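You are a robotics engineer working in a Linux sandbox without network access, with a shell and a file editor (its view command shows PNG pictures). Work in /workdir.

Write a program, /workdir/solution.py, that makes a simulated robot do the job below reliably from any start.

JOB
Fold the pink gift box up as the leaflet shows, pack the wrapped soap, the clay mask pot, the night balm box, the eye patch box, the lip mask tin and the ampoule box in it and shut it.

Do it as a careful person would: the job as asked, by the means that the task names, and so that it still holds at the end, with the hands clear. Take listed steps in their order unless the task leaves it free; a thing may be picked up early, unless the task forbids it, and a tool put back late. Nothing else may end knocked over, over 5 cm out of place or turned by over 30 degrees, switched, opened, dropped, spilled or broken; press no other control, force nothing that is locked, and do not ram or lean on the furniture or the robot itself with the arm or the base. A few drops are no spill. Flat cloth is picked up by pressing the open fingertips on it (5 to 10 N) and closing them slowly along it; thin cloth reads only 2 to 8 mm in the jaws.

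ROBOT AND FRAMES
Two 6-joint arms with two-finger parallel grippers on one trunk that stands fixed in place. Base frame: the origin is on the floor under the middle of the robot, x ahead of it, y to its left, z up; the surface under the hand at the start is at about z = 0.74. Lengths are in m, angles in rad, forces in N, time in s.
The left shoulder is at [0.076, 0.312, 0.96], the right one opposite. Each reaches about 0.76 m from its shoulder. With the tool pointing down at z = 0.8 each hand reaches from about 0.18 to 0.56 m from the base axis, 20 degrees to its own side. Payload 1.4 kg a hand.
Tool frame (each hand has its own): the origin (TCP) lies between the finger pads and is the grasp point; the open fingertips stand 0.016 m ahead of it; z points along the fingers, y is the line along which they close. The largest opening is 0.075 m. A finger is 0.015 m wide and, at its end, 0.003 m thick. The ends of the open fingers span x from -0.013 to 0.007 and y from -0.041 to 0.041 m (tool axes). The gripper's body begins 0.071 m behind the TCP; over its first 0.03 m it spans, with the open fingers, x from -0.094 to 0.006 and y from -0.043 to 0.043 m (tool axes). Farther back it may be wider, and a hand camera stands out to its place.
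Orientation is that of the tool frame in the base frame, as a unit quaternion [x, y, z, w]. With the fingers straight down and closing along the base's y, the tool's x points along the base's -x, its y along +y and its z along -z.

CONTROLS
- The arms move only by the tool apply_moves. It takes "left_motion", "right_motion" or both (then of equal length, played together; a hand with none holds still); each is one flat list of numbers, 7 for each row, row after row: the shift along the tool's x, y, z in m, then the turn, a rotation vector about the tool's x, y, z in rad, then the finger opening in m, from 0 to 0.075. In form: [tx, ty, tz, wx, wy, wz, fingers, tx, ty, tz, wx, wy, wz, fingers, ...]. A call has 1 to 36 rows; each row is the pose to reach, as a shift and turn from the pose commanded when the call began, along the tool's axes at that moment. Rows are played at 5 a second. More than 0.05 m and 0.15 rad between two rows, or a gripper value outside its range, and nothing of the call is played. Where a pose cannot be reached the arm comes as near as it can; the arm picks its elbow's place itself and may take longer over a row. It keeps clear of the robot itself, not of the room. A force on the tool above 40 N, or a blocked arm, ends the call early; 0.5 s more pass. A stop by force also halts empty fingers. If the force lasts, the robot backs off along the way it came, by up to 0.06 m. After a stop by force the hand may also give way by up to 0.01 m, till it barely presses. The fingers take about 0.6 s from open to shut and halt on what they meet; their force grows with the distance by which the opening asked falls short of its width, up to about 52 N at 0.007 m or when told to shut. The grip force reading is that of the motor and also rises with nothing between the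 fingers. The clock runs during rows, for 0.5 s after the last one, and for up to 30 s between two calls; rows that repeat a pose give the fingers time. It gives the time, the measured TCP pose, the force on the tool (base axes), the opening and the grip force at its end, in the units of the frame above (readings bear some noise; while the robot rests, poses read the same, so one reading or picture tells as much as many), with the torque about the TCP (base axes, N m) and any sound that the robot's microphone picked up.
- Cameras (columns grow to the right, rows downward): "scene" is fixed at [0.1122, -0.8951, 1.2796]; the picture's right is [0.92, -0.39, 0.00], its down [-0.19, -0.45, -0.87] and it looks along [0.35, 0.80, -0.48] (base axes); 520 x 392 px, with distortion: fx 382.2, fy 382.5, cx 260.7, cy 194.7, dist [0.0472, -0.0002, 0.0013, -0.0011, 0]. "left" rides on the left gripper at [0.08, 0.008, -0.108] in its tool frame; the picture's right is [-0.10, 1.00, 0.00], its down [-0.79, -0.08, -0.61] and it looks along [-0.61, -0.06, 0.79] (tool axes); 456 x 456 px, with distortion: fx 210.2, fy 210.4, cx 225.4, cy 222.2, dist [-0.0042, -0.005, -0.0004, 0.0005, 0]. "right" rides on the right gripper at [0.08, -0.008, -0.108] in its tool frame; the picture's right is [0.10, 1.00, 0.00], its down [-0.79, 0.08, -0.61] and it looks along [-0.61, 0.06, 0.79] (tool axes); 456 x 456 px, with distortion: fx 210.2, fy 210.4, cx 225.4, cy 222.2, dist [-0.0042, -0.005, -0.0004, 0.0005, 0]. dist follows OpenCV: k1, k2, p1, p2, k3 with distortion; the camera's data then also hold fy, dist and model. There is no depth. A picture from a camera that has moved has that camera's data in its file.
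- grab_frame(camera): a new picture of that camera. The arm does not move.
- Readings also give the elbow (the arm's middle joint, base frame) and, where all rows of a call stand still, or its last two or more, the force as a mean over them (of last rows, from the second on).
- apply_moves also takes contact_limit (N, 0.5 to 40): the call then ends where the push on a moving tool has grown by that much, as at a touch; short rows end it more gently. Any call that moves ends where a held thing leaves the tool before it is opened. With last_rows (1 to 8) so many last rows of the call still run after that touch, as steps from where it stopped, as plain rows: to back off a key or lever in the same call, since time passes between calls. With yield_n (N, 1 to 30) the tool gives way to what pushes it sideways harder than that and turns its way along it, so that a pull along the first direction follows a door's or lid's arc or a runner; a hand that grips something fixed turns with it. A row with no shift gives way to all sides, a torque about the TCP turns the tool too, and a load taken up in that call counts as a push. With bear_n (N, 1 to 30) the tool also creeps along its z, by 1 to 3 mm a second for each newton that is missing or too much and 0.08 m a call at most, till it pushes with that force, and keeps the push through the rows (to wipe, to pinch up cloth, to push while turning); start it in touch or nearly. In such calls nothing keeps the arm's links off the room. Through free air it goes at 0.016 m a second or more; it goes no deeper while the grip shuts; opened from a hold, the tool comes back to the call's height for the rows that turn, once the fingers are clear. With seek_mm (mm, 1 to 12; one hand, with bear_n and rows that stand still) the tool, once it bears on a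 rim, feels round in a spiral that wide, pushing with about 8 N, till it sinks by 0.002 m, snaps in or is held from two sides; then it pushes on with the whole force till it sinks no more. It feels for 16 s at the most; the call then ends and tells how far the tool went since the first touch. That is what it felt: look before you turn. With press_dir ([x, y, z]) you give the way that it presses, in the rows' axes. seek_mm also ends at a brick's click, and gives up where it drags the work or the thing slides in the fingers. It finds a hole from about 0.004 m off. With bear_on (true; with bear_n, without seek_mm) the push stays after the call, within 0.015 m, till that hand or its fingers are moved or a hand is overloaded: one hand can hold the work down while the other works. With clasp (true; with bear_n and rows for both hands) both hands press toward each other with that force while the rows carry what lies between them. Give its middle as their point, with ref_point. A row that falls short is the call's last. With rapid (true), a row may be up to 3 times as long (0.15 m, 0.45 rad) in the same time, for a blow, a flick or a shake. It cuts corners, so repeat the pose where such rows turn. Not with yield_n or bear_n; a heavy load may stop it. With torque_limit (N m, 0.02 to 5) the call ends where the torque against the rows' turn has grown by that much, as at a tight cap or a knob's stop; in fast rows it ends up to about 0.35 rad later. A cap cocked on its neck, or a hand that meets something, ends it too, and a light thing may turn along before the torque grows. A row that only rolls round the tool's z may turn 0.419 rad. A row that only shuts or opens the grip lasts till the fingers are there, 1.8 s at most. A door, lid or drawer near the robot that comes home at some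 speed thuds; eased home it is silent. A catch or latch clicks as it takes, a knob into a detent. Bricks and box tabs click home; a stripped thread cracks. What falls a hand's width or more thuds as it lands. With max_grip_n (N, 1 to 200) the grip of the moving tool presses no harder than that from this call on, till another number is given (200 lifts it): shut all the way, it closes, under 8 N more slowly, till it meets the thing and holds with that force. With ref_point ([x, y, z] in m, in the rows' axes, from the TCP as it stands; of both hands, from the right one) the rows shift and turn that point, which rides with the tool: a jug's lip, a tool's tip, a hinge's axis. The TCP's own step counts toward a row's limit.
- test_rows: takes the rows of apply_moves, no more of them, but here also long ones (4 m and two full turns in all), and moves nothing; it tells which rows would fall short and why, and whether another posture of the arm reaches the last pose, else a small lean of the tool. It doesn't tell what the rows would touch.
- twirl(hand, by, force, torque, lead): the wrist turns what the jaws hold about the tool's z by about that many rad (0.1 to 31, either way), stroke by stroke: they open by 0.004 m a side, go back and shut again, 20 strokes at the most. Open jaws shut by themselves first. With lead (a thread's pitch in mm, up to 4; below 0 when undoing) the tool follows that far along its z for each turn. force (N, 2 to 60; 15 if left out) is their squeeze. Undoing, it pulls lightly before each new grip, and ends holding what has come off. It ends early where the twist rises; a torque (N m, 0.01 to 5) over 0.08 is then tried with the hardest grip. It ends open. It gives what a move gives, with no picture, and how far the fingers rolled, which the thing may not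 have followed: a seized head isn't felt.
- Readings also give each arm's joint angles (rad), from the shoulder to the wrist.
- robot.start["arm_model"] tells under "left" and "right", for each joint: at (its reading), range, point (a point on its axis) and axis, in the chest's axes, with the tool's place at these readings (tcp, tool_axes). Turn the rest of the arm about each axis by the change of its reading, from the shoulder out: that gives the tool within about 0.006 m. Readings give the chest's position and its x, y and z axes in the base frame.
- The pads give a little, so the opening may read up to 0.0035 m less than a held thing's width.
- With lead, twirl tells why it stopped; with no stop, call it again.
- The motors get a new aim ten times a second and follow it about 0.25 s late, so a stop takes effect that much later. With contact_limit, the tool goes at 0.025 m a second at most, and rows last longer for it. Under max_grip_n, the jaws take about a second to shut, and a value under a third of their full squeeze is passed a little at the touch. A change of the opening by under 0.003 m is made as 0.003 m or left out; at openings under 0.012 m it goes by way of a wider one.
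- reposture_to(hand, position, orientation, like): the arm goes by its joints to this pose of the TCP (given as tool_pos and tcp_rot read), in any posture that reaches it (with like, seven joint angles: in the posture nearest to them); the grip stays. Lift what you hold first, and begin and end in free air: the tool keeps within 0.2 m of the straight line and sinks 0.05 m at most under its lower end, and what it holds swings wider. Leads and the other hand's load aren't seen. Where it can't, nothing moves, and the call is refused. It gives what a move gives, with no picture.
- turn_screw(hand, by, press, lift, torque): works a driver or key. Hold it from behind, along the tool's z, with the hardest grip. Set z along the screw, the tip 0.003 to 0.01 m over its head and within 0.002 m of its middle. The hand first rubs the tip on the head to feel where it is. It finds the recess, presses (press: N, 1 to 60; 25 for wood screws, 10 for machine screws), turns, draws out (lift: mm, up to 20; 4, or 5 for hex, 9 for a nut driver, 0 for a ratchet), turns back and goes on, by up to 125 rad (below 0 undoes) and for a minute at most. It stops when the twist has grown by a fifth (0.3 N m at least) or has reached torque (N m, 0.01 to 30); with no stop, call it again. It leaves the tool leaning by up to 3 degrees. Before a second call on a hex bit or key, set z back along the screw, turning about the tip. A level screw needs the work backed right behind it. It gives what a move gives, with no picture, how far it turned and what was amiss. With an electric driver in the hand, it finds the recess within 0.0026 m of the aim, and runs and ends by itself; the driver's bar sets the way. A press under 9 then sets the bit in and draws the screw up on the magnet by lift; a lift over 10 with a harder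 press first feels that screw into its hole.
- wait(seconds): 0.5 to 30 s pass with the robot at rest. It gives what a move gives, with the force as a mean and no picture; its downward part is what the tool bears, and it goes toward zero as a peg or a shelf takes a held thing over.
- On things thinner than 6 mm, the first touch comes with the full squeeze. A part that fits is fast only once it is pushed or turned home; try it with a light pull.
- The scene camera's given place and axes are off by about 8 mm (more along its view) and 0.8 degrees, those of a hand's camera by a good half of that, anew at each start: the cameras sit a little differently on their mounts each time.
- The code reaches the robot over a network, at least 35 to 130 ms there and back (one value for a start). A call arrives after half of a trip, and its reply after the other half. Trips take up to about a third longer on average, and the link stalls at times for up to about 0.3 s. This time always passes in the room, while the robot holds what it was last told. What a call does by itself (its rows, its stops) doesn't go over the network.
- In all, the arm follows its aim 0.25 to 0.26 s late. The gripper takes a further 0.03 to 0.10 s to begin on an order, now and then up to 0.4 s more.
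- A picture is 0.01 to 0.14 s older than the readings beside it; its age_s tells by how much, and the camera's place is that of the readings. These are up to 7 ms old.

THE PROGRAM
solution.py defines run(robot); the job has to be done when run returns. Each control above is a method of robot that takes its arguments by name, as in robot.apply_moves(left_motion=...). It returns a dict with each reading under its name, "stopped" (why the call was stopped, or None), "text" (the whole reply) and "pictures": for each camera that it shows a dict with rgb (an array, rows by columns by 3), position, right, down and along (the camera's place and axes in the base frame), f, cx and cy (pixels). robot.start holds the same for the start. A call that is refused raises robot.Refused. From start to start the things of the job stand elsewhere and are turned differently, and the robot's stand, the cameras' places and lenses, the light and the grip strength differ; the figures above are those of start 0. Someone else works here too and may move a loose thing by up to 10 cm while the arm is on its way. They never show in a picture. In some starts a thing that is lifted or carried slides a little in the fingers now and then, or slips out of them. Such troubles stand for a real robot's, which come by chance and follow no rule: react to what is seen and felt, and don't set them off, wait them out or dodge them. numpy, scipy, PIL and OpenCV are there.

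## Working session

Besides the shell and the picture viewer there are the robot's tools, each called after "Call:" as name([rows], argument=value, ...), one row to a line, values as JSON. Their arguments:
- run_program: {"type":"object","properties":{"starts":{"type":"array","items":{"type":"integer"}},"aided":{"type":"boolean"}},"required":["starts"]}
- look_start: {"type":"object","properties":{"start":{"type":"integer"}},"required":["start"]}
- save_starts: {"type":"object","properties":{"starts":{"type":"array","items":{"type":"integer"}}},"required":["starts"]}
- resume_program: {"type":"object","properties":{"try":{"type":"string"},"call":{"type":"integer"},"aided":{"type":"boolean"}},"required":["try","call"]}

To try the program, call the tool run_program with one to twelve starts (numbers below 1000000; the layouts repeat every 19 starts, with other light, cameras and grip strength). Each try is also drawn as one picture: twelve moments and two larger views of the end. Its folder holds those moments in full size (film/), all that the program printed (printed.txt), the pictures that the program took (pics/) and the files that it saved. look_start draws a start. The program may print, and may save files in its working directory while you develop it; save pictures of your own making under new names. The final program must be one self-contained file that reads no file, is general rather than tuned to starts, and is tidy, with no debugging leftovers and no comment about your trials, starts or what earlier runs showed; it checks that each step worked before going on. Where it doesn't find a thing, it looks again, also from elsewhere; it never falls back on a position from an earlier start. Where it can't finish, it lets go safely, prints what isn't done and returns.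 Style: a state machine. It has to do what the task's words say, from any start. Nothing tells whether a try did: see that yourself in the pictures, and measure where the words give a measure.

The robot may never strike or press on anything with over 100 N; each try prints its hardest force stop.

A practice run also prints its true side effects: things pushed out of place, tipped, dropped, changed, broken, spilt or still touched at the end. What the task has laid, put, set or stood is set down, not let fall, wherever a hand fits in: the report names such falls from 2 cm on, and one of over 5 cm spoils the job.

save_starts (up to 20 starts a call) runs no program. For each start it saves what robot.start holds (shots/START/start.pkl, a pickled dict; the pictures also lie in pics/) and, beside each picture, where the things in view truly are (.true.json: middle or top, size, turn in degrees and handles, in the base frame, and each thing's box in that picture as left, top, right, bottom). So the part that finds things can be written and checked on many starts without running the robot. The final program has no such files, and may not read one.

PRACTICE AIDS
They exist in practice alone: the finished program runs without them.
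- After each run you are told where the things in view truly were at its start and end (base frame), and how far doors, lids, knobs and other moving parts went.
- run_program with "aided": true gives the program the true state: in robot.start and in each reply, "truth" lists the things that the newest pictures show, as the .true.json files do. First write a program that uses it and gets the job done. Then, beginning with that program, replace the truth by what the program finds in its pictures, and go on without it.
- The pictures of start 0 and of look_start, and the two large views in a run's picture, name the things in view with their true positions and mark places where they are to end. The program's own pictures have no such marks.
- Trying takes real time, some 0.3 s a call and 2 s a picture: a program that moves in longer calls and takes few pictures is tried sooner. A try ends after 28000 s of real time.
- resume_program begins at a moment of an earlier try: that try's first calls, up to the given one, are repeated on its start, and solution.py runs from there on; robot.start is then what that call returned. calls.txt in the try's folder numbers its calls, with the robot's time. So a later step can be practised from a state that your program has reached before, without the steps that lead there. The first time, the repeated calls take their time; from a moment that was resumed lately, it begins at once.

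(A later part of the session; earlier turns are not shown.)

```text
truly, at the start (base frame, m): pink gift box middle [0.382, -0.294, 0.741], turned -160.0 degrees; wrapped soap middle [0.455, 0.121, 0.755], turned -90.0 degrees; pink gift box inside top [0.382, -0.295, 0.742], turned -160.0 degrees; clay mask pot middle [0.463, 0.031, 0.755], turned -73.0 degrees; night balm box middle [0.542, 0.038, 0.755], turned -91.0 degrees; eye patch box middle [0.375, 0.114, 0.754], turned -81.0 degrees; lip mask tin middle [0.383, 0.025, 0.753], turned -94.0 degrees; ampoule box middle [0.535, 0.128, 0.753], turned -82.0 degrees; pink gift box inner wall middle [0.329, -0.146, 0.741], turned to -0.0 degrees (shut 90.0, open 0.0); pink gift box wall top middle [0.339, -0.172, 0.741], turned to -0.0 degrees (shut 90.0, open 0.0); pink gift box front wall middle [0.348, -0.199, 0.741], turned to -0.0 degrees (shut 90.0, open 0.0); pink gift box right front ear middle [0.233, -0.239, 0.741], turned to -0.0 degrees (shut 90.0, open 0.0); pink gift box right side middle [0.267, -0.335, 0.741], turned to 0.0 degrees (shut 90.0, open 0.0); pink gift box left front ear middle [0.462, -0.157, 0.741], turned to -0.0 degrees (shut 90.0, open 0.0); pink gift box left side middle [0.497, -0.253, 0.741], turned to 0.0 degrees (shut 90.0, open 0.0); pink gift box back wall middle [0.416, -0.389, 0.741], turned to -0.0 degrees (shut 90.0, open 0.0)
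truly, at the end (base frame, m): pink gift box middle [0.371, -0.146, 0.741], turned -174.0 degrees; wrapped soap middle [0.305, -0.16, 0.753], turned -84.0 degrees; pink gift box inside top [0.371, -0.147, 0.742], turned -174.0 degrees; clay mask pot middle [0.308, -0.106, 0.753], turned 14.0 degrees; night balm box middle [0.422, -0.101, 0.753], turned -84.0 degrees; eye patch box middle [0.427, -0.151, 0.752], turned -84.0 degrees; lip mask tin middle [0.367, -0.12, 0.751], turned -105.0 degrees; ampoule box middle [0.373, -0.172, 0.751], turned -84.0 degrees; pink gift box wall top middle [0.364, -0.073, 0.793], turned to 87.6 degrees (shut 90.0, open 0.0); pink gift box front wall middle [0.363, -0.071, 0.767], turned to 89.5 degrees (shut 90.0, open 0.0); pink gift box inner wall middle [0.364, -0.076, 0.768], turned to 91.5 degrees (shut 90.0, open 0.0); pink gift box lid flap middle [0.388, -0.318, 0.908], turned to 37.1 degrees (shut 90.0, open 0.0); pink gift box left side middle [0.466, -0.136, 0.767], turned to 91.5 degrees (shut 90.0, open 0.0); pink gift box lid middle [0.385, -0.296, 0.822], turned to 51.0 degrees (shut 90.0, open 0.0); pink gift box right side middle [0.276, -0.155, 0.767], turned to 91.4 degrees (shut 90.0, open 0.0); pink gift box right lid wing middle [0.292, -0.288, 0.833], turned to 91.1 degrees (shut 90.0, open 0.0)
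truly, parts that move: pink gift box inner wall turns from 90 (shut) to 0 (open) degrees: -0 at the start, -0.5 to 156.4 on the way, 91.5 at the end; pink gift box wall top turns from 90 (shut) to 0 (open) degrees: -0 at the start, -1.9 to 89.9 on the way, 87.6 at the end; pink gift box front wall turns from 90 (shut) to 0 (open) degrees: -0 at the start, -1.5 to 91.8 on the way, 89.5 at the end; pink gift box right front ear turns from 90 (shut) to 0 (open) degrees: -0 at the start, -46.5 to 144 on the way, 89.6 at the end; pink gift box right side turns from 90 (shut) to 0 (open) degrees: 0 at the start, 0 to 158.9 on the way, 91.4 at the end; pink gift box left front ear turns from 90 (shut) to 0 (open) degrees: -0 at the start, -37.6 to 134.6 on the way, 89.6 at the end; pink gift box left side turns from 90 (shut) to 0 (open) degrees: 0 at the start, 0 to 156.5 on the way, 91.5 at the end; pink gift box back wall turns from 90 (shut) to 0 (open) degrees: -0 at the start, -1.8 to 90.5 on the way, 16.6 at the end

start 5: the program ran to its end; ended at 1466 s after 926 calls; force stops 0; side effects: none; picture: runs/077_start5/film.png
truly, at the start (base frame, m): pink gift box middle [0.446, -0.199, 0.741], turned 176.0 degrees; wrapped soap middle [0.505, 0.244, 0.755], turned -86.0 degrees; pink gift box inside top [0.446, -0.2, 0.742], turned 176.0 degrees; clay mask pot middle [0.52, 0.155, 0.755], turned -69.0 degrees; night balm box middle [0.599, 0.169, 0.755], turned -87.0 degrees; eye patch box middle [0.426, 0.231, 0.754], turned -77.0 degrees; lip mask tin middle [0.441, 0.142, 0.753], turned -90.0 degrees; ampoule box middle [0.584, 0.257, 0.753], turned -78.0 degrees; pink gift box right front ear middle [0.332, -0.089, 0.741], turned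 to -0.0 degrees (shut 90.0, open 0.0); pink gift box right side middle [0.324, -0.19, 0.741], turned to 0.0 degrees (shut 90.0, open 0.0); goods tray middle [0.512, 0.2, 0.747], turned -81.0 degrees; pink gift box inner wall middle [0.458, -0.042, 0.741], turned to -0.0 degrees (shut 90.0, open 0.0); pink gift box wall top middle [0.456, -0.07, 0.741], turned to -0.0 degrees (shut 90.0, open 0.0); pink gift box front wall middle [0.453, -0.099, 0.741], turned to -0.0 degrees (shut 90.0, open 0.0); pink gift box right back ear middle [0.317, -0.29, 0.741], turned to 0.0 degrees (shut 90.0, open 0.0); pink gift box back wall middle [0.438, -0.299, 0.741], turned to -0.0 degrees (shut 90.0, open 0.0)
truly, at the end (base frame, m): pink gift box middle [0.339, -0.015, 0.741], turned -167.0 degrees; wrapped soap middle [0.299, -0.06, 0.753], turned 104.0 degrees; pink gift box inside top [0.339, -0.016, 0.742], turned -167.0 degrees; clay mask pot middle [0.282, 0.001, 0.753], turned -56.0 degrees; night balm box middle [0.386, 0.025, 0.753], turned -77.0 degrees; eye patch box middle [0.401, -0.033, 0.752], turned -77.0 degrees; lip mask tin middle [0.334, 0.015, 0.751], turned -121.0 degrees; ampoule box middle [0.353, -0.046, 0.751], turned 104.0 degrees; pink gift box right back ear middle [0.288, -0.101, 0.767], turned to 90.1 degrees (shut 90.0, open 0.0); pink gift box back wall middle [0.356, -0.089, 0.767], turned to 87.9 degrees (shut 90.0, open 0.0); pink gift box wall top middle [0.322, 0.055, 0.793], turned to 85.4 degrees (shut 90.0, open 0.0); goods tray middle [0.513, 0.2, 0.747], turned -81.0 degrees; pink gift box front wall middle [0.322, 0.058, 0.767], turned to 89.5 degrees (shut 90.0, open 0.0); pink gift box inner wall middle [0.323, 0.053, 0.768],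 turned to 93.7 degrees (shut 90.0, open 0.0); pink gift box right lid wing middle [0.249, -0.039, 0.77], turned to 88.8 degrees (shut 90.0, open 0.0); pink gift box lid flap middle [0.324, 0.049, 0.765], turned to 85.4 degrees (shut 90.0, open 0.0)
truly, parts that move: pink gift box right front ear turns from 90 (shut) to 0 (open) degrees: -0 at the start, -43.5 to 143.6 on the way, 89.6 at the end; pink gift box right side turns from 90 (shut) to 0 (open) degrees: 0 at the start, 0 to 157.9 on the way, 89.6 at the end; pink gift box inner wall turns from 90 (shut) to 0 (open) degrees: -0 at the start, -0 to 156.4 on the way, 93.7 at the end; pink gift box wall top turns from 90 (shut) to 0 (open) degrees: -0 at the start, -0.7 to 87.4 on the way, 85.4 at the end; pink gift box front wall turns from 90 (shut) to 0 (open) degrees: -0 at the start, -2.5 to 93 on the way, 89.5 at the end; pink gift box right back ear turns from 90 (shut) to 0 (open) degrees: 0 at the start, -43.9 to 172 on the way, 90.1 at the end; pink gift box back wall turns from 90 (shut) to 0 (open) degrees: -0 at the start, -1.9 to 90.6 on the way, 87.9 at the end; pink gift box left side turns from 90 (shut) to 0 (open) degrees: 0 at the start, 0 to 157.6 on the way, 91.5 at the end

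start 6: the program ran to its end; ended at 1940 s after 1256 calls; force stops 1, the hardest at 40 N; side effects: none; picture: runs/077_start6/film.png
truly, at the start (base frame, m): pink gift box middle [0.356, -0.243, 0.741], turned -179.0 degrees; wrapped soap middle [0.463, 0.184, 0.755], turned -93.0 degrees; pink gift box inside top [0.356, -0.244, 0.742], turned -179.0 degrees; clay mask pot middle [0.465, 0.095, 0.755], turned -76.0 degrees; night balm box middle [0.545, 0.097, 0.755], turned -94.0 degrees; eye patch box middle [0.383, 0.182, 0.754], turned -84.0 degrees; lip mask tin middle [0.385, 0.092, 0.753], turned -97.0 degrees; ampoule box middle [0.543, 0.187, 0.753], turned -85.0 degrees; pink gift box right front ear middle [0.233, -0.143, 0.741], turned to -0.0 degrees (shut 90.0, open 0.0); pink gift box inner wall middle [0.355, -0.086, 0.741], turned to -0.0 degrees (shut 90.0, open 0.0); pink gift box wall top middle [0.355, -0.114, 0.741], turned to -0.0 degrees (shut 90.0, open 0.0); pink gift box front wall middle [0.355, -0.142, 0.741], turned to -0.0 degrees (shut 90.0, open 0.0); pink gift box right side middle [0.234, -0.244, 0.741], turned to 0.0 degrees (shut 90.0, open 0.0); pink gift box left front ear middle [0.477, -0.14, 0.741], turned to -0.0 degrees (shut 90.0, open 0.0); pink gift box right back ear middle [0.236, -0.344, 0.741], turned to 0.0 degrees (shut 90.0, open 0.0); pink gift box left side middle [0.478, -0.242, 0.741], turned to 0.0 degrees (shut 90.0, open 0.0)
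truly, at the end (base frame, m): pink gift box middle [0.37, 0.016, 0.741], turned 166.0 degrees; wrapped soap middle [0.361, -0.027, 0.753], turned -104.0 degrees; pink gift box inside top [0.369, 0.015, 0.742], turned 166.0 degrees; clay mask pot middle [0.312, -0.007, 0.753], turned -27.0 degrees; night balm box middle [0.43, 0.008, 0.753], turned -13.0 degrees; eye patch box middle [0.413, -0.041, 0.752], turned 77.0 degrees; lip mask tin middle [0.371, 0.023, 0.751], turned -108.0 degrees; ampoule box middle [0.36, -0.034, 0.773], turned -104.0 degrees; pink gift box lid flap middle [0.317, -0.187, 0.893], turned to 37.9 degrees (shut 90.0, open 0.0); pink gift box lid middle [0.328, -0.146, 0.815], turned to 32.8 degrees (shut 90.0, open 0.0); pink gift box right lid wing middle [0.243, -0.109, 0.83], turned to 92.2 degrees (shut 90.0, open 0.0); pink gift box left lid wing middle [0.424, -0.156, 0.83], turned to 81.8 degrees (shut 90.0, open 0.0); pink gift box right front ear middle [0.323, 0.103, 0.767], turned to 89.6 degrees (shut 90.0, open 0.0); goods tray middle [0.463, 0.184, 0.747], turned -102.0 degrees; pink gift box wall top middle [0.388, 0.086, 0.793], turned to 94.6 degrees (shut 90.0, open 0.0); pink gift box back wall middle [0.345, -0.08, 0.75], turned to 19.7 degrees (shut 90.0, open 0.0)
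truly, parts that move: pink gift box right front ear turns from 90 (shut) to 0 (open) degrees: -0 at the start, -48 to 146.7 on the way, 89.6 at the end; pink gift box inner wall turns from 90 (shut) to 0 (open) degrees: -0 at the start, -0.5 to 156.4 on the way, 84.6 at the end; pink gift box wall top turns from 90 (shut) to 0 (open) degrees: -0 at the start, -1.8 to 96.6 on the way, 94.6 at the end; pink gift box front wall turns from 90 (shut) to 0 (open) degrees: -0 at the start, -1.4 to 90.9 on the way, 89.5 at the end; pink gift box right side turns from 90 (shut) to 0 (open) degrees: 0 at the start, 0 to 159.4 on the way, 89.8 at the end; pink gift box left front ear turns from 90 (shut) to 0 (open) degrees: -0 at the start, -20.5 to 146.7 on the way, 89.6 at the end; pink gift box right back ear turns from 90 (shut) to 0 (open) degrees: 0 at the start, -48.5 to 172 on the way, 91.9 at the end; pink gift box left side turns from 90 (shut) to 0 (open) degrees: 0 at the start, 0 to 150.1 on the way, 89.5 at the end

start 8: the program ran to its end; ended at 1877 s after 1229 calls; force stops 3, the hardest at 58 N; side effects: none; picture: runs/077_start8/film.png
truly, at the start (base frame, m): pink gift box middle [0.49, -0.119, 0.741], turned 157.0 degrees; wrapped soap middle [0.626, 0.322, 0.755], turned -97.0 degrees; pink gift box inside top [0.49, -0.12, 0.742], turned 157.0 degrees; clay mask pot middle [0.624, 0.232, 0.755], turned -80.0 degrees; night balm box middle [0.704, 0.23, 0.755], turned -98.0 degrees; eye patch box middle [0.546, 0.324, 0.754], turned -88.0 degrees; lip mask tin middle [0.544, 0.234, 0.753], turned -101.0 degrees; ampoule box middle [0.706, 0.32, 0.753], turned -89.0 degrees; pink gift box right side middle [0.378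, -0.072, 0.741], turned to -0.0 degrees (shut 90.0, open 0.0); pink gift box right back ear middle [0.34, -0.165, 0.741], turned to 0.0 degrees (shut 90.0, open 0.0); pink gift box right front ear middle [0.417, 0.021, 0.741], turned to -0.0 degrees (shut 90.0, open 0.0); pink gift box right lid wing middle [0.309, -0.261, 0.741], turned to 0.0 degrees (shut 90.0, open 0.0); pink gift box front wall middle [0.529, -0.026, 0.741], turned to -0.0 degrees (shut 90.0, open 0.0); pink gift box back wall middle [0.452, -0.212, 0.741], turned to -0.0 degrees (shut 90.0, open 0.0); pink gift box wall top middle [0.54, 0.0, 0.741], turned to 0.0 degrees (shut 90.0, open 0.0); pink gift box inner wall middle [0.551, 0.026, 0.741], turned to 0.0 degrees (shut 90.0, open 0.0)
truly, at the end (base frame, m): pink gift box middle [0.489, 0.092, 0.741], turned -169.0 degrees; clay mask pot middle [0.414, 0.105, 0.753], turned -51.0 degrees; pink gift box lid flap middle [0.48, 0.14, 0.892], turned to 15.3 degrees (shut 90.0, open 0.0); pink gift box wall top middle [0.476, 0.163, 0.793], turned to 88.1 degrees (shut 90.0, open 0.0); pink gift box front wall middle [0.475, 0.166, 0.767], turned to 89.5 degrees (shut 90.0, open 0.0); pink gift box inner wall middle [0.476, 0.16, 0.768], turned to 91.1 degrees (shut 90.0, open 0.0); pink gift box right lid wing middle [0.4, 0.065, 0.825], turned to 88.5 degrees (shut 90.0, open 0.0); pink gift box right side middle [0.395, 0.074, 0.767], turned to 90.4 degrees (shut 90.0, open 0.0); pink gift box lid middle [0.494, 0.067, 0.838], turned to 57.4 degrees (shut 90.0, open 0.0); goods tray middle [0.625, 0.277, 0.747], turned -92.0 degrees; pink gift box right back ear middle [0.436, 0.008, 0.767], turned to 89.5 degrees (shut 90.0, open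 0.0)
truly, parts that move: pink gift box right side turns from 90 (shut) to 0 (open) degrees: -0 at the start, -0 to 155.2 on the way, 90.4 at the end; pink gift box right back ear turns from 90 (shut) to 0 (open) degrees: 0 at the start, -34.1 to 172 on the way, 89.5 at the end; pink gift box right front ear turns from 90 (shut) to 0 (open) degrees: -0 at the start, -33.7 to 142.5 on the way, 89.6 at the end; pink gift box right lid wing turns from 90 (shut) to 0 (open) degrees: 0 at the start, 0 to 172 on the way, 88.5 at the end; pink gift box front wall turns from 90 (shut) to 0 (open) degrees: -0 at the start, -2.2 to 91.2 on the way, 89.5 at the end; pink gift box back wall turns from 90 (shut) to 0 (open) degrees: -0 at the start, -1.2 to 90.6 on the way, 83.1 at the end; pink gift box wall top turns from 90 (shut) to 0 (open) degrees: 0 at the start, -0.2 to 90.3 on the way, 88.1 at the end; pink gift box inner wall turns from 90 (shut) to 0 (open) degrees: 0 at the start, 0 to 156.5 on the way, 91.1 at the end

start 9: the program ran to its end; ended at 1382 s after 886 calls; force stops 0; side effects: none; picture: runs/077_start9/film.png
truly, at the start (base frame, m): pink gift box middle [0.409, -0.27, 0.741], turned 173.0 degrees; wrapped soap middle [0.524, 0.125, 0.755], turned -103.0 degrees; pink gift box inside top [0.409, -0.272, 0.742], turned 173.0 degrees; clay mask pot middle [0.512, 0.036, 0.755], turned -86.0 degrees; night balm box middle [0.591, 0.025, 0.755], turned -104.0 degrees; eye patch box middle [0.445, 0.136, 0.754], turned -94.0 degrees; lip mask tin middle [0.433, 0.047, 0.753], turned -107.0 degrees; ampoule box middle [0.604, 0.114, 0.753], turned -95.0 degrees; pink gift box right front ear middle [0.3, -0.156, 0.741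], turned to -0.0 degrees (shut 90.0, open 0.0); pink gift box right side middle [0.288, -0.256, 0.741], turned to 0.0 degrees (shut 90.0, open 0.0); pink gift box front wall middle [0.421, -0.17, 0.741], turned to -0.0 degrees (shut 90.0, open 0.0); pink gift box wall top middle [0.424, -0.142, 0.741], turned to -0.0 degrees (shut 90.0, open 0.0); pink gift box inner wall middle [0.427, -0.114, 0.741], turned to 0.0 degrees (shut 90.0, open 0.0); goods tray middle [0.518, 0.08, 0.747], turned -98.0 degrees; pink gift box right back ear middle [0.277, -0.356, 0.741], turned to 0.0 degrees (shut 90.0, open 0.0); pink gift box back wall middle [0.398, -0.37, 0.741], turned to -0.0 degrees (shut 90.0, open 0.0)
truly, at the end (base frame, m): pink gift box middle [0.428, -0.109, 0.741], turned -178.0 degrees; pink gift box right back ear middle [0.362, -0.184, 0.767], turned to 89.5 degrees (shut 90.0, open 0.0); pink gift box back wall middle [0.431, -0.185, 0.767], turned to 88.2 degrees (shut 90.0, open 0.0); pink gift box right lid wing middle [0.335, -0.115, 0.77], turned to 89.2 degrees (shut 90.0, open 0.0); pink gift box right side middle [0.332, -0.113, 0.767], turned to 89.5 degrees (shut 90.0, open 0.0); pink gift box lid middle [0.428, -0.114, 0.79], turned to 94.0 degrees (shut 90.0, open 0.0); pink gift box wall top middle [0.425, -0.037, 0.793], turned to 87.4 degrees (shut 90.0, open 0.0); pink gift box lid flap middle [0.426, -0.042, 0.765], turned to 84.5 degrees (shut 90.0, open 0.0); pink gift box inner wall middle [0.425, -0.039, 0.768], turned to 93.1 degrees (shut 90.0, open 0.0); pink gift box left side middle [0.523, -0.106, 0.767], turned to 91.3 degrees (shut 90.0, open 0.0); pink gift box front wall middle [0.425, -0.034, 0.767], turned to 89.5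 degrees (shut 90.0, open 0.0); goods tray middle [0.519, 0.08, 0.747], turned -98.0 degrees
truly, parts that move: pink gift box right front ear turns from 90 (shut) to 0 (open) degrees: -0 at the start, -35.2 to 142 on the way, 89.6 at the end; pink gift box right side turns from 90 (shut) to 0 (open) degrees: 0 at the start, 0 to 155.8 on the way, 89.5 at the end; pink gift box front wall turns from 90 (shut) to 0 (open) degrees: -0 at the start, -1.3 to 91.4 on the way, 89.5 at the end; pink gift box wall top turns from 90 (shut) to 0 (open) degrees: -0 at the start, -2 to 89.2 on the way, 87.4 at the end; pink gift box inner wall turns from 90 (shut) to 0 (open) degrees: 0 at the start, -0.1 to 156.5 on the way, 93.1 at the end; pink gift box right back ear turns from 90 (shut) to 0 (open) degrees: 0 at the start, -35.5 to 172 on the way, 89.5 at the end; pink gift box back wall turns from 90 (shut) to 0 (open) degrees: -0 at the start, -1.1 to 90.5 on the way, 88.2 at the end; pink gift box left side turns from 90 (shut) to 0 (open) degrees: 0 at the start, 0 to 154.5 on the way, 91.3 at the end

start 10: the program ran to its end; ended at 1918 s after 1204 calls; force stops 3, the hardest at 41 N; side effects: none; picture: runs/077_start10/film.png
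truly, at the start (base frame, m): pink gift box middle [0.428, -0.233, 0.741], turned 166.0 degrees; wrapped soap middle [0.551, 0.161, 0.755], turned -92.0 degrees; pink gift box inside top [0.427, -0.234, 0.742], turned 166.0 degrees; clay mask pot middle [0.556, 0.071, 0.755], turned -75.0 degrees; night balm box middle [0.636, 0.075, 0.755], turned -93.0 degrees; eye patch box middle [0.471, 0.157, 0.754], turned -83.0 degrees; lip mask tin middle [0.476, 0.067, 0.753], turned -96.0 degrees; ampoule box middle [0.631, 0.165, 0.753], turned -84.0 degrees; pink gift box right front ear middle [0.334, -0.105, 0.741], turned to -0.0 degrees (shut 90.0, open 0.0); pink gift box right side middle [0.309, -0.203, 0.741], turned to -0.0 degrees (shut 90.0, open 0.0); pink gift box right back ear middle [0.285, -0.3, 0.741], turned to 0.0 degrees (shut 90.0, open 0.0); pink gift box front wall middle [0.452, -0.135, 0.741], turned to -0.0 degrees (shut 90.0, open 0.0); pink gift box wall top middle [0.459, -0.108, 0.741], turned to -0.0 degrees (shut 90.0, open 0.0); pink gift box inner wall middle [0.466, -0.081, 0.741], turned to -0.0 degrees (shut 90.0, open 0.0); pink gift box back wall middle [0.403, -0.331, 0.741], turned to -0.0 degrees (shut 90.0, open 0.0); pink gift box right lid wing middle [0.269, -0.401, 0.741], turned to 0.0 degrees (shut 90.0, open 0.0)
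truly, at the end (base frame, m): pink gift box middle [0.411, -0.114, 0.741], turned 160.0 degrees; wrapped soap middle [0.349, -0.122, 0.753], turned -109.0 degrees; pink gift box inside top [0.41, -0.115, 0.742], turned 160.0 degrees; clay mask pot middle [0.369, -0.069, 0.753], turned -65.0 degrees; night balm box middle [0.636, 0.075, 0.755], turned -93.0 degrees; eye patch box middle [0.456, -0.161, 0.752], turned -111.0 degrees; lip mask tin middle [0.422, -0.081, 0.751], turned 154.0 degrees; ampoule box middle [0.395, -0.139, 0.751], turned -109.0 degrees; pink gift box lid flap middle [0.323, -0.36, 0.841], turned to 40.3 degrees (shut 90.0, open 0.0); pink gift box right lid wing middle [0.264, -0.255, 0.812], turned to 94.5 degrees (shut 90.0, open 0.0); pink gift box lid middle [0.348, -0.29, 0.792], turned to -0.9 degrees (shut 90.0, open 0.0); pink gift box left lid wing middle [0.437, -0.316, 0.812], turned to 90.9 degrees (shut 90.0, open 0.0); pink gift box back wall middle [0.378, -0.207, 0.752], turned to 25.1 degrees (shut 90.0, open 0.0); pink gift box right back ear middle [0.323, -0.159, 0.767], turned to 91.3 degrees (shut 90.0, open 0.0); pink gift box left back ear middle [0.451, -0.205, 0.767], turned to 90.0 degrees (shut 90.0, open 0.0); pink gift box right side middle [0.321, -0.082, 0.767], turned to 90.4 degrees (shut 90.0, open 0.0)
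truly, parts that move: pink gift box right front ear turns from 90 (shut) to 0 (open) degrees: -0 at the start, -53.6 to 142.6 on the way, 89.6 at the end; pink gift box right side turns from 90 (shut) to 0 (open) degrees: -0 at the start, -0 to 160.8 on the way, 90.4 at the end; pink gift box right back ear turns from 90 (shut) to 0 (open) degrees: 0 at the start, -54 to 172 on the way, 91.3 at the end; pink gift box front wall turns from 90 (shut) to 0 (open) degrees: -0 at the start, -1.4 to 93.4 on the way, 89.5 at the end; pink gift box wall top turns from 90 (shut) to 0 (open) degrees: -0 at the start, -17 to 89.1 on the way, 87.5 at the end; pink gift box inner wall turns from 90 (shut) to 0 (open) degrees: -0 at the start, -0.5 to 156.4 on the way, 91.7 at the end; pink gift box back wall turns from 90 (shut) to 0 (open) degrees: -0 at the start, -1 to 80.7 on the way, 25.1 at the end; pink gift box right lid wing turns from 90 (shut) to 0 (open) degrees: 0 at the start, 0 to 172 on the way, 94.5 at the end

start 11: the program ran to its end; ended at 1558 s after 1022 calls; force stops 0; side effects: none; picture: runs/077_start11/film.png
truly, at the start (base frame, m): pink gift box middle [0.401, -0.216, 0.741], turned -167.0 degrees; wrapped soap middle [0.509, 0.158, 0.755], turned -96.0 degrees; pink gift box inside top [0.401, -0.217, 0.742], turned -167.0 degrees; clay mask pot middle [0.508, 0.068, 0.755], turned -79.0 degrees; night balm box middle [0.588, 0.067, 0.755], turned -97.0 degrees; eye patch box middle [0.429, 0.159, 0.754], turned -87.0 degrees; lip mask tin middle [0.428, 0.069, 0.753], turned -100.0 degrees; ampoule box middle [0.589, 0.157, 0.753], turned -88.0 degrees; pink gift box right front ear middle [0.26, -0.144, 0.741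], turned to -0.0 degrees (shut 90.0, open 0.0); pink gift box front wall middle [0.379, -0.118, 0.741], turned to -0.0 degrees (shut 90.0, open 0.0); pink gift box wall top middle [0.373, -0.09, 0.741], turned to -0.0 degrees (shut 90.0, open 0.0); pink gift box inner wall middle [0.366, -0.063, 0.741], turned to 0.0 degrees (shut 90.0, open 0.0); pink gift box right side middle [0.282, -0.243, 0.741], turned to 0.0 degrees (shut 90.0, open 0.0); pink gift box left front ear middle [0.497, -0.09, 0.741], turned to -0.0 degrees (shut 90.0, open 0.0); pink gift box right back ear middle [0.304, -0.34, 0.741], turned to 0.0 degrees (shut 90.0, open 0.0); pink gift box back wall middle [0.423, -0.314, 0.741], turned to -0.0 degrees (shut 90.0, open 0.0)
truly, at the end (base frame, m): pink gift box middle [0.454, -0.107, 0.741], turned 164.0 degrees; wrapped soap middle [0.39, -0.12, 0.753], turned -106.0 degrees; clay mask pot middle [0.409, -0.064, 0.753], turned -93.0 degrees; night balm box middle [0.511, -0.092, 0.753], turned 74.0 degrees; lip mask tin middle [0.46, -0.077, 0.751], turned -175.0 degrees; pink gift box lid middle [0.446, -0.136, 0.841], turned to 54.4 degrees (shut 90.0, open 0.0); pink gift box right lid wing middle [0.362, -0.094, 0.829], turned to 93.1 degrees (shut 90.0, open 0.0); pink gift box back wall middle [0.432, -0.182, 0.767], turned to 82.2 degrees (shut 90.0, open 0.0); pink gift box lid flap middle [0.466, -0.066, 0.897], turned to 25.7 degrees (shut 90.0, open 0.0); pink gift box right back ear middle [0.368, -0.158, 0.767], turned to 89.1 degrees (shut 90.0, open 0.0); pink gift box right side middle [0.361, -0.08, 0.767], turned to 89.1 degrees (shut 90.0, open 0.0); pink gift box left side middle [0.546, -0.133, 0.767], turned to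 91.3 degrees (shut 90.0, open 0.0); pink gift box wall top middle [0.474, -0.037, 0.793], turned to 87.1 degrees (shut 90.0, open 0.0); pink gift box inner wall middle [0.473, -0.04, 0.768], turned to 92.1 degrees (shut 90.0, open 0.0); pink gift box front wall middle [0.475, -0.035, 0.767], turned to 89.5 degrees (shut 90.0, open 0.0); gift box leaflet middle [0.721, -0.208, 0.873], turned -86.0 degrees
truly, parts that move: pink gift box right front ear turns from 90 (shut) to 0 (open) degrees: -0 at the start, -49.5 to 143.2 on the way, 89.6 at the end; pink gift box front wall turns from 90 (shut) to 0 (open) degrees: -0 at the start, -1.2 to 91.6 on the way, 89.5 at the end; pink gift box wall top turns from 90 (shut) to 0 (open) degrees: -0 at the start, -0.2 to 88.7 on the way, 87.1 at the end; pink gift box inner wall turns from 90 (shut) to 0 (open) degrees: 0 at the start, -0.4 to 156.4 on the way, 92.1 at the end; pink gift box right side turns from 90 (shut) to 0 (open) degrees: 0 at the start, 0 to 157.5 on the way, 89.1 at the end; pink gift box left front ear turns from 90 (shut) to 0 (open) degrees: -0 at the start, -24.8 to 143.4 on the way, 89.6 at the end; pink gift box right back ear turns from 90 (shut) to 0 (open) degrees: 0 at the start, -49.4 to 172 on the way, 89.1 at the end; pink gift box back wall turns from 90 (shut) to 0 (open) degrees: -0 at the start, -2 to 90.5 on the way, 82.2 at the end

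start 12: the program ran to its end; ended at 1581 s after 1033 calls; force stops 2, the hardest at 48 N; side effects: none; picture: runs/077_start12/film.png
truly, at the start (base frame, m): pink gift box middle [0.396, -0.145, 0.741], turned 174.0 degrees; wrapped soap middle [0.52, 0.223, 0.755], turned -95.0 degrees; pink gift box inside top [0.396, -0.146, 0.742], turned 174.0 degrees; clay mask pot middle [0.52, 0.133, 0.755], turned -78.0 degrees; night balm box middle [0.6, 0.133, 0.755], turned -96.0 degrees; eye patch box middle [0.44, 0.223, 0.754], turned -86.0 degrees; lip mask tin middle [0.44, 0.133, 0.753], turned -99.0 degrees; ampoule box middle [0.6, 0.223, 0.753], turned -87.0 degrees; pink gift box right front ear middle [0.285, -0.032, 0.741], turned to -0.0 degrees (shut 90.0, open 0.0); pink gift box right side middle [0.274, -0.133, 0.741], turned to 0.0 degrees (shut 90.0, open 0.0); pink gift box front wall middle [0.406, -0.045, 0.741], turned to -0.0 degrees (shut 90.0, open 0.0); pink gift box right back ear middle [0.264, -0.232, 0.741], turned to 0.0 degrees (shut 90.0, open 0.0); pink gift box wall top middle [0.409, -0.017, 0.741], turned to -0.0 degrees (shut 90.0, open 0.0); pink gift box inner wall middle [0.412, 0.011, 0.741], turned to -0.0 degrees (shut 90.0, open 0.0); pink gift box back wall middle [0.385, -0.245, 0.741], turned to -0.0 degrees (shut 90.0, open 0.0); pink gift box right lid wing middle [0.263, -0.334, 0.741], turned to 0.0 degrees (shut 90.0, open 0.0)
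truly, at the end (base frame, m): pink gift box middle [0.4, -0.082, 0.741], turned -174.0 degrees; clay mask pot middle [0.342, -0.061, 0.753], turned 169.0 degrees; night balm box middle [0.453, -0.049, 0.753], turned -84.0 degrees; lip mask tin middle [0.393, -0.054, 0.751], turned 40.0 degrees; pink gift box right back ear middle [0.339, -0.161, 0.767], turned to 89.5 degrees (shut 90.0, open 0.0); pink gift box back wall middle [0.408, -0.157, 0.767], turned to 87.8 degrees (shut 90.0, open 0.0); pink gift box right lid wing middle [0.309, -0.094, 0.77], turned to 92.0 degrees (shut 90.0, open 0.0); pink gift box right side middle [0.305, -0.092, 0.767], turned to 89.7 degrees (shut 90.0, open 0.0); pink gift box lid middle [0.401, -0.087, 0.79], turned to 94.6 degrees (shut 90.0, open 0.0); goods tray middle [0.52, 0.178, 0.747], turned -90.0 degrees; pink gift box wall top middle [0.393, -0.01, 0.793], turned to 86.3 degrees (shut 90.0, open 0.0); pink gift box left side middle [0.495, -0.072, 0.767], turned to 91.4 degrees (shut 90.0, open 0.0); pink gift box lid flap middle [0.394, -0.016, 0.765], turned to 85.2 degrees (shut 90.0, open 0.0); pink gift box inner wall middle [0.393, -0.013, 0.768], turned to 92.9 degrees (shut 90.0, open 0.0); pink gift box front wall middle [0.393, -0.007, 0.767], turned to 89.5 degrees (shut 90.0, open 0.0)
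truly, parts that move: pink gift box right front ear turns from 90 (shut) to 0 (open) degrees: -0 at the start, -40.2 to 143.3 on the way, 89.6 at the end; pink gift box right side turns from 90 (shut) to 0 (open) degrees: 0 at the start, 0 to 157.1 on the way, 89.7 at the end; pink gift box front wall turns from 90 (shut) to 0 (open) degrees: -0 at the start, -1.4 to 90.7 on the way, 89.5 at the end; pink gift box right back ear turns from 90 (shut) to 0 (open) degrees: 0 at the start, -40.5 to 172 on the way, 89.5 at the end; pink gift box wall top turns from 90 (shut) to 0 (open) degrees: -0 at the start, -0.2 to 88 on the way, 86.3 at the end; pink gift box inner wall turns from 90 (shut) to 0 (open) degrees: -0 at the start, -0.3 to 156.4 on the way, 92.9 at the end; pink gift box back wall turns from 90 (shut) to 0 (open) degrees: -0 at the start, -1.1 to 90.5 on the way, 87.8 at the end; pink gift box right lid wing turns from 90 (shut) to 0 (open) degrees: 0 at the start, 0 to 172 on the way, 92 at the end

start 13: the program ran to its end; ended at 1852 s after 1169 calls; force stops 0; side effects: gift tray was pushed out of place; picture: runs/077_start13/film.png
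truly, at the start (base frame, m): pink gift box middle [0.437, -0.239, 0.741], turned 166.0 degrees; wrapped soap middle [0.506, 0.166, 0.755], turned -93.0 degrees; pink gift box inside top [0.436, -0.24, 0.742], turned 166.0 degrees; clay mask pot middle [0.509, 0.076, 0.755], turned -76.0 degrees; night balm box middle [0.589, 0.079, 0.755], turned -94.0 degrees; eye patch box middle [0.426, 0.163, 0.754], turned -84.0 degrees; lip mask tin middle [0.429, 0.073, 0.753], turned -97.0 degrees; ampoule box middle [0.586, 0.169, 0.753], turned -85.0 degrees; pink gift box right front ear middle [0.343, -0.111, 0.741], turned to -0.0 degrees (shut 90.0, open 0.0); pink gift box right side middle [0.318, -0.209, 0.741], turned to 0.0 degrees (shut 90.0, open 0.0); pink gift box front wall middle [0.461, -0.141, 0.741], turned to -0.0 degrees (shut 90.0, open 0.0); pink gift box wall top middle [0.468, -0.114, 0.741], turned to -0.0 degrees (shut 90.0, open 0.0); pink gift box right back ear middle [0.294, -0.306, 0.741], turned to 0.0 degrees (shut 90.0, open 0.0); pink gift box inner wall middle [0.475, -0.087, 0.741], turned to -0.0 degrees (shut 90.0, open 0.0); pink gift box back wall middle [0.412, -0.337, 0.741], turned to -0.0 degrees (shut 90.0, open 0.0); pink gift box right lid wing middle [0.278, -0.407, 0.741], turned to 0.0 degrees (shut 90.0, open 0.0)
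truly, at the end (base frame, m): pink gift box middle [0.373, 0.008, 0.741], turned -178.0 degrees; wrapped soap middle [0.305, -0.033, 0.753], turned -84.0 degrees; pink gift box inside top [0.373, 0.006, 0.742], turned -178.0 degrees; clay mask pot middle [0.303, 0.02, 0.753], turned -106.0 degrees; night balm box middle [0.418, 0.02, 0.753], turned -91.0 degrees; eye patch box middle [0.417, -0.031, 0.752], turned 89.0 degrees; lip mask tin middle [0.353, 0.014, 0.751], turned -68.0 degrees; ampoule box middle [0.366, -0.037, 0.751], turned -88.0 degrees; pink gift box right lid wing middle [0.284, -0.07, 0.852], turned to 92.9 degrees (shut 90.0, open 0.0); pink gift box lid middle [0.376, -0.088, 0.851], turned to 48.6 degrees (shut 90.0, open 0.0); pink gift box lid flap middle [0.375, -0.055, 0.929], turned to 60.6 degrees (shut 90.0, open 0.0); pink gift box wall top middle [0.371, 0.08, 0.793], turned to 86.7 degrees (shut 90.0, open 0.0); pink gift box front wall middle [0.371, 0.082, 0.767], turned to 89.5 degrees (shut 90.0, open 0.0); pink gift box right back ear middle [0.307, -0.065, 0.766], turned to 93.0 degrees (shut 90.0, open 0.0); pink gift box inner wall middle [0.371, 0.077, 0.768], turned to 92.5 degrees (shut 90.0, open 0.0); pink gift box back wall middle [0.376, -0.083, 0.761], turned to 50.9 degrees (shut 90.0, open 0.0)
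truly, parts that move: pink gift box right front ear turns from 90 (shut) to 0 (open) degrees: -0 at the start, -36.2 to 141.5 on the way, 89.6 at the end; pink gift box right side turns from 90 (shut) to 0 (open) degrees: 0 at the start, 0 to 155.9 on the way, 90.6 at the end; pink gift box front wall turns from 90 (shut) to 0 (open) degrees: -0 at the start, -0.7 to 91.3 on the way, 89.5 at the end; pink gift box wall top turns from 90 (shut) to 0 (open) degrees: -0 at the start, -0.4 to 89.2 on the way, 86.7 at the end; pink gift box right back ear turns from 90 (shut) to 0 (open) degrees: 0 at the start, -36.6 to 172 on the way, 93 at the end; pink gift box inner wall turns from 90 (shut) to 0 (open) degrees: -0 at the start, -0.2 to 156.5 on the way, 92.5 at the end; pink gift box back wall turns from 90 (shut) to 0 (open) degrees: -0 at the start, -1 to 90.6 on the way, 50.9 at the end; pink gift box right lid wing turns from 90 (shut) to 0 (open) degrees: 0 at the start, 0 to 172 on the way, 92.9 at the end
```

```bash
cd /workdir; dev/seq.sh 077 | sed -e 's/For:[nf][fb]e=[78][0-9]//g; s/Squ:[nf]be=9[0-9]//g; s/Sco:[a-z]*=\(8[5-9]\|9[0-9]\)//g; s/ >\(\*[0-9]\)\?//g; s/  */ /g'
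```

```text
077_start0 |#0 t=0 |#10 t=11 Cla:near=20 Cla:far=5 Cla:far=26 |#133 t=187 |#310 t=532 Cla:inne=26 Lif:fron=28,66 Tuc:fron ~click=90,88,92 |#480 t=793 Cla:nw=19 Cla:nw=35 Pin:nw=63 Cla:nw=79 Cla:nw=91 Cla:fw=31 Pin:fw=70 Cla:fw <#641 the right hand was stopped: stopped in row>=70 Cla:fw=95 Cla:flap=31 Pin:flap=47 |#707 t=1113 Hoi:back=23,0 |#734 t=1162 |#942 t=1520 Shu:back=88,95! <#992 #992 PRINT The box is packed and shut.>
077_start1 |#0 t=0 |#10 t=9 Cla:near=18 Cla:far=4 Cla:far=6 Cla:far=25 |#167 t=234 |#349 t=576 Cla:inne=0 Cla:inne=22 Lif:fron=28,66 Tuc:fron ~click <#524 the left hand was stopped: out of reach>=90,87,92! Tuc:fron <#619 the left hand was stopped: out of reach>=90,87,92 |#643 t=993 Cla:nw=6 Cla:nw=28 Pin:nw=64 Cla:nw=92 Cla:fw=10 Cla:fw=34 Pin:fw=70 Cla:fw=94 Cla:flap=29 Pin:flap=47 |#838 t=1261 Hoi:back=25,0 |#862 t=1312 |#1032 t=1604 Shu:back=88,94! <#1083 #1083 PRINT The box is packed and shut.>
077_start10 |#0 t=0 |#10 t=15 Cla:near <#37 the right hand was stopped: stopped in row>=0 Cla:near=15 Cla:far=10 Cla:far=31 |#193 t=260 |#390 t=623 Cla:inne=0 Cla:inne <#422 the right hand was stopped: stopped in row>=0 Cla:inne=27 Lif:fron=29,64 Tuc:fron <#564 the left hand was stopped: stopped in row=51,1,83! Tuc:fron ~click <#640 the right hand was stopped: out of reach>=90,88,92 |#656 t=1004 Cla:nw=19 Pin:nw=70 Cla:nw=95 Cla:fw=28 Pin:fw=71 Cla:fw=94 Cla:flap=29 Pin:flap=47 |#833 t=1256 Hoi:back=25,-1! |#870 t=1323 <#988 the night balm box can't be brought to the> <#1001 the night balm box can't be brought to the> <#1012 the night balm box can't be brought to the> <#1023 the night balm box can't be brought to the> <#1034 the night balm box can't be brought to the> <#1045 the night balm box can't be brought to the> <#1056 the night balm box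 can't be brought to the> <#1067 the night balm box can't be brought to the> <#1078 the night balm box can't be brought to the> <#1089 the night balm box can't be brought to the> <#1099 the night balm box can't be brought to the> <#1110 the night balm box can't be brought to the> <#1121 the night balm box can't be brought to the> <#1132 the night balm box can't be brought to the> <#1142 the night balm box can't be brought to the> <#1153 the night balm box can't be brought to the> <#1164 the night balm box can't be brought to the> <#1175 the night balm box can't be brought to the> <#1186 the night balm box can't be brought to the> <#1197 the night balm box can't be brought to the> <#1204 pack the goods, shut the lid.>
077_start11 |#0 t=0 |#10 t=10 Cla:near=21 Cla:far=18 |#116 t=175 |#277 t=489 Cla:inne=0 Cla:inne=2 Cla:inne=24 Lif:fron=27,65 Tuc:fron ~click=90,87,92 |#499 t=797 Cla:nw=8 Cla:nw=25 Pin:nw=70 Cla:nw=94 Cla:fw=14 Pin:fw=12 Cla:fw=38 Pin:fw=70 Cla:fw=94 Cla:flap=32 |#717 t=1097 Hoi:back=19,-1 |#740 t=1140 |#934 t=1434 Shu:back=82,54 Shu:back <#1012 the box isn't where it was>=82,54 #1022 CRASH Traceback
077_start12 |#0 t=0 |#10 t=10 Cla:near=19 Cla:far=6 Cla:far=22 |#149 t=205 |#327 t=534 Cla:inne=17 Lif:fron=30,61 Tuc:fron ~click=90,86,93 |#494 t=779 Cla:nw=0 Cla:nw=4 Cla:nw=31 Pin:nw <#557 the right hand was stopped: stopped in row>=31 Pin:nw <#588 the right hand was stopped: stopped in row>=30 Pin:nw=63 Cla:nw=73 Cla:nw=83 Cla:nw=95 Cla:fw=30 Pin:fw=70 Cla:fw=94 Cla:flap=31 Pin:flap=46 |#789 t=1178 Hoi:back=23,0 |#816 t=1222 <#901 the left hand was stopped: stopped in row |#984 t=1510 Shu:back=88,95! <#1033 #1033 PRINT The box is packed and shut.>
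077_start13 |#0 t=0 |#10 t=16 Cla:near=23 Cla:far=16 |#118 t=181 |#302 t=519 Cla:inne=19 Lif:fron=30,61 Tuc:fron ~click=90,88,92 |#502 t=814 Cla:nw=10 Cla:nw=26 Pin:nw=69 Cla:nw=94 Cla:fw=16 Pin:fw=12 Cla:fw=36 Pin:fw=70 Cla:fw=94 Cla:flap=29 |#712 t=1121 Hoi:back=26,0 |#750 t=1193 <#890 the night balm box can't be brought to the> |#951 t=1504 Shu:back=52,49 Shu:back <#1043 the box isn't where it was>=53,50! Shu:back <#1083 the box isn't where it was>=51,49! Shu:back <#1123 the box isn't where it was>=52,49! Shu:back <#1162 the box isn't where it was> #1169 END Enough('troubles')
077_start2 |#0 t=0 |#10 t=11 Cla:near=14 Cla:far=6 Cla:far=25 |#159 t=228 |#338 t=561 Cla:inne=23 Lif:fron=28,66 Tuc:fron ~click=90,88,92 |#479 t=763 Cla:nw=26 Pin:nw=70 Cla:nw=80 Cla:nw=95 Cla:fw=31! Pin:fw=70 Cla:fw=95 Cla:flap=31 Pin:flap=47 |#666 t=1035 Hoi:back=26,0 |#693 t=1083 <#803 the box isn't where it was> |#851 t=1336 Shu:back=90,93! <#912 #912 PRINT The box is packed and shut.>
077_start3 |#0 t=0 |#10 t=10 Cla:near=22 Cla:far <#72 the right hand was stopped: stopped in row>=6 Cla:far <#99 the right hand was stopped: stopped in row>=5 Cla:far <#134 the right hand was stopped: stopped in row>=25 |#173 t=239 |#364 t=596 Cla:inne=0 Cla:inne=23 Lif:fron=29,66 Tuc:fron ~click=90,88,92! Tuc:fron=90,88,91!*2 Tuc:fron=90,88,91 |#832 t=1267 Cla:nw=0 Cla:nw=7 Cla:nw=25 Pin:nw=64 Cla:nw=66 Cla:nw=83 Cla:nw=91 Cla:fw=12 Pin:fw=69 Cla:fw=94 Cla:flap=31 Pin:flap=47 |#1060 t=1580 Hoi:back=28,0 |#1098 t=1645 |#1228 t=1847 Shu:back <#1246 the box isn't where it was>=26,82! Shu:back <#1299 the box isn't where it was>=2,89! Shu:back <#1341 the box isn't where it was>=17,52! Shu:back #1370 END Enough('time')
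077_start5 |#0 t=0 |#10 t=9 Cla:near=18 Cla:far=17 |#114 t=167 |#299 t=515 Cla:inne=23 Lif:fron=29,64 Tuc:fron ~click=90,86,94 |#469 t=766 Cla:nw=10 Cla:nw=25 Pin:nw=70 Cla:nw=87 Cla:fw=12 Cla:nw=97! Cla:fw=37 Pin:fw=70 Cla:fw=95 Cla:flap=28 Pin:flap=47 |#684 t=1068 Hoi:back=25,-1 |#718 t=1131 |#860 t=1368 Shu:back=88,94! <#926 #926 PRINT The box is packed and shut.>
077_start6 |#0 t=0 |#10 t=10 Cla:near=0 Cla:near=25 Cla:far=5 Cla:far=22 |#185 t=252 ! ! |#392 t=633 Cla:inne <#405 the right hand was stopped: stopped in row>=0 Cla:inne=27 Lif:fron=27,68 Tuc:fron ~click=90,89,91! Tuc:fron=90,95,84 |#691 t=1054 Cla:nw=0 Cla:nw=25 Pin:nw=70 Cla:nw=93 Cla:fw=7 Cla:fw=32 Pin:fw=70 Cla:fw=94 Cla:flap=26 Pin:flap=48 |#909 t=1349 Hoi:back=26,0 |#948 t=1423 |#1126 t=1715 Shu:back <#1157 the box isn't where it was>=6,69! <#1180 the box isn't seen as expected> Shu:back <#1211 the box isn't where it was>=18,32! Shu:back <#1249 the box isn't where it was> #1256 END Enough('troubles')
077_start8 |#0 t=0 |#10 t=12 #84 NOROOM 102s <#84 there is no room for the next stroke> Cla:near=13 Cla:far=0 Cla:far=8 Cla:far=28 |#255 t=362 |#448 t=711 Cla:inne=25 Lif:fron=27,67 Tuc:fron ~click=90,89,91 |#596 t=924 Cla:nw=17 Cla:nw=28 Pin:nw=70 Cla:nw=94 Cla:fw=33 Pin:fw=70 Cla:fw=95 Cla:flap=35 |#774 t=1184 Hoi:back=25,0 |#812 t=1249 <#971 the ampoule box can't be brought to the bo> |#1005 t=1546 Shu:back=83,57*2 Shu:back=83,58 Shu:back <#1182 the box isn't where it was>=83,58 <#1194 the right hand was stopped: stopped in row> <#1209 the right hand was stopped: stopped in row> <#1223 the right hand was stopped: stopped in row> #1229 END Enough('troubles')
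077_start9 |#0 t=0 |#10 t=8 Cla:near=22 Cla:far=11 |#115 t=165 |#298 t=495 Cla:inne=21 Lif:fron=28,68 Tuc:fron ~click=90,88,92 |#453 t=725 Cla:nw=28 Pin:nw=63 Cla:nw=83 Cla:nw=96 Cla:fw=0 Cla:fw=24 Pin:fw=70 Cla:fw=94 Cla:flap=31 Pin:flap=47 |#638 t=978 Hoi:back=24,0 |#673 t=1040 |#836 t=1307 Shu:back=88,94! <#886 #886 PRINT The box is packed and shut.>
```

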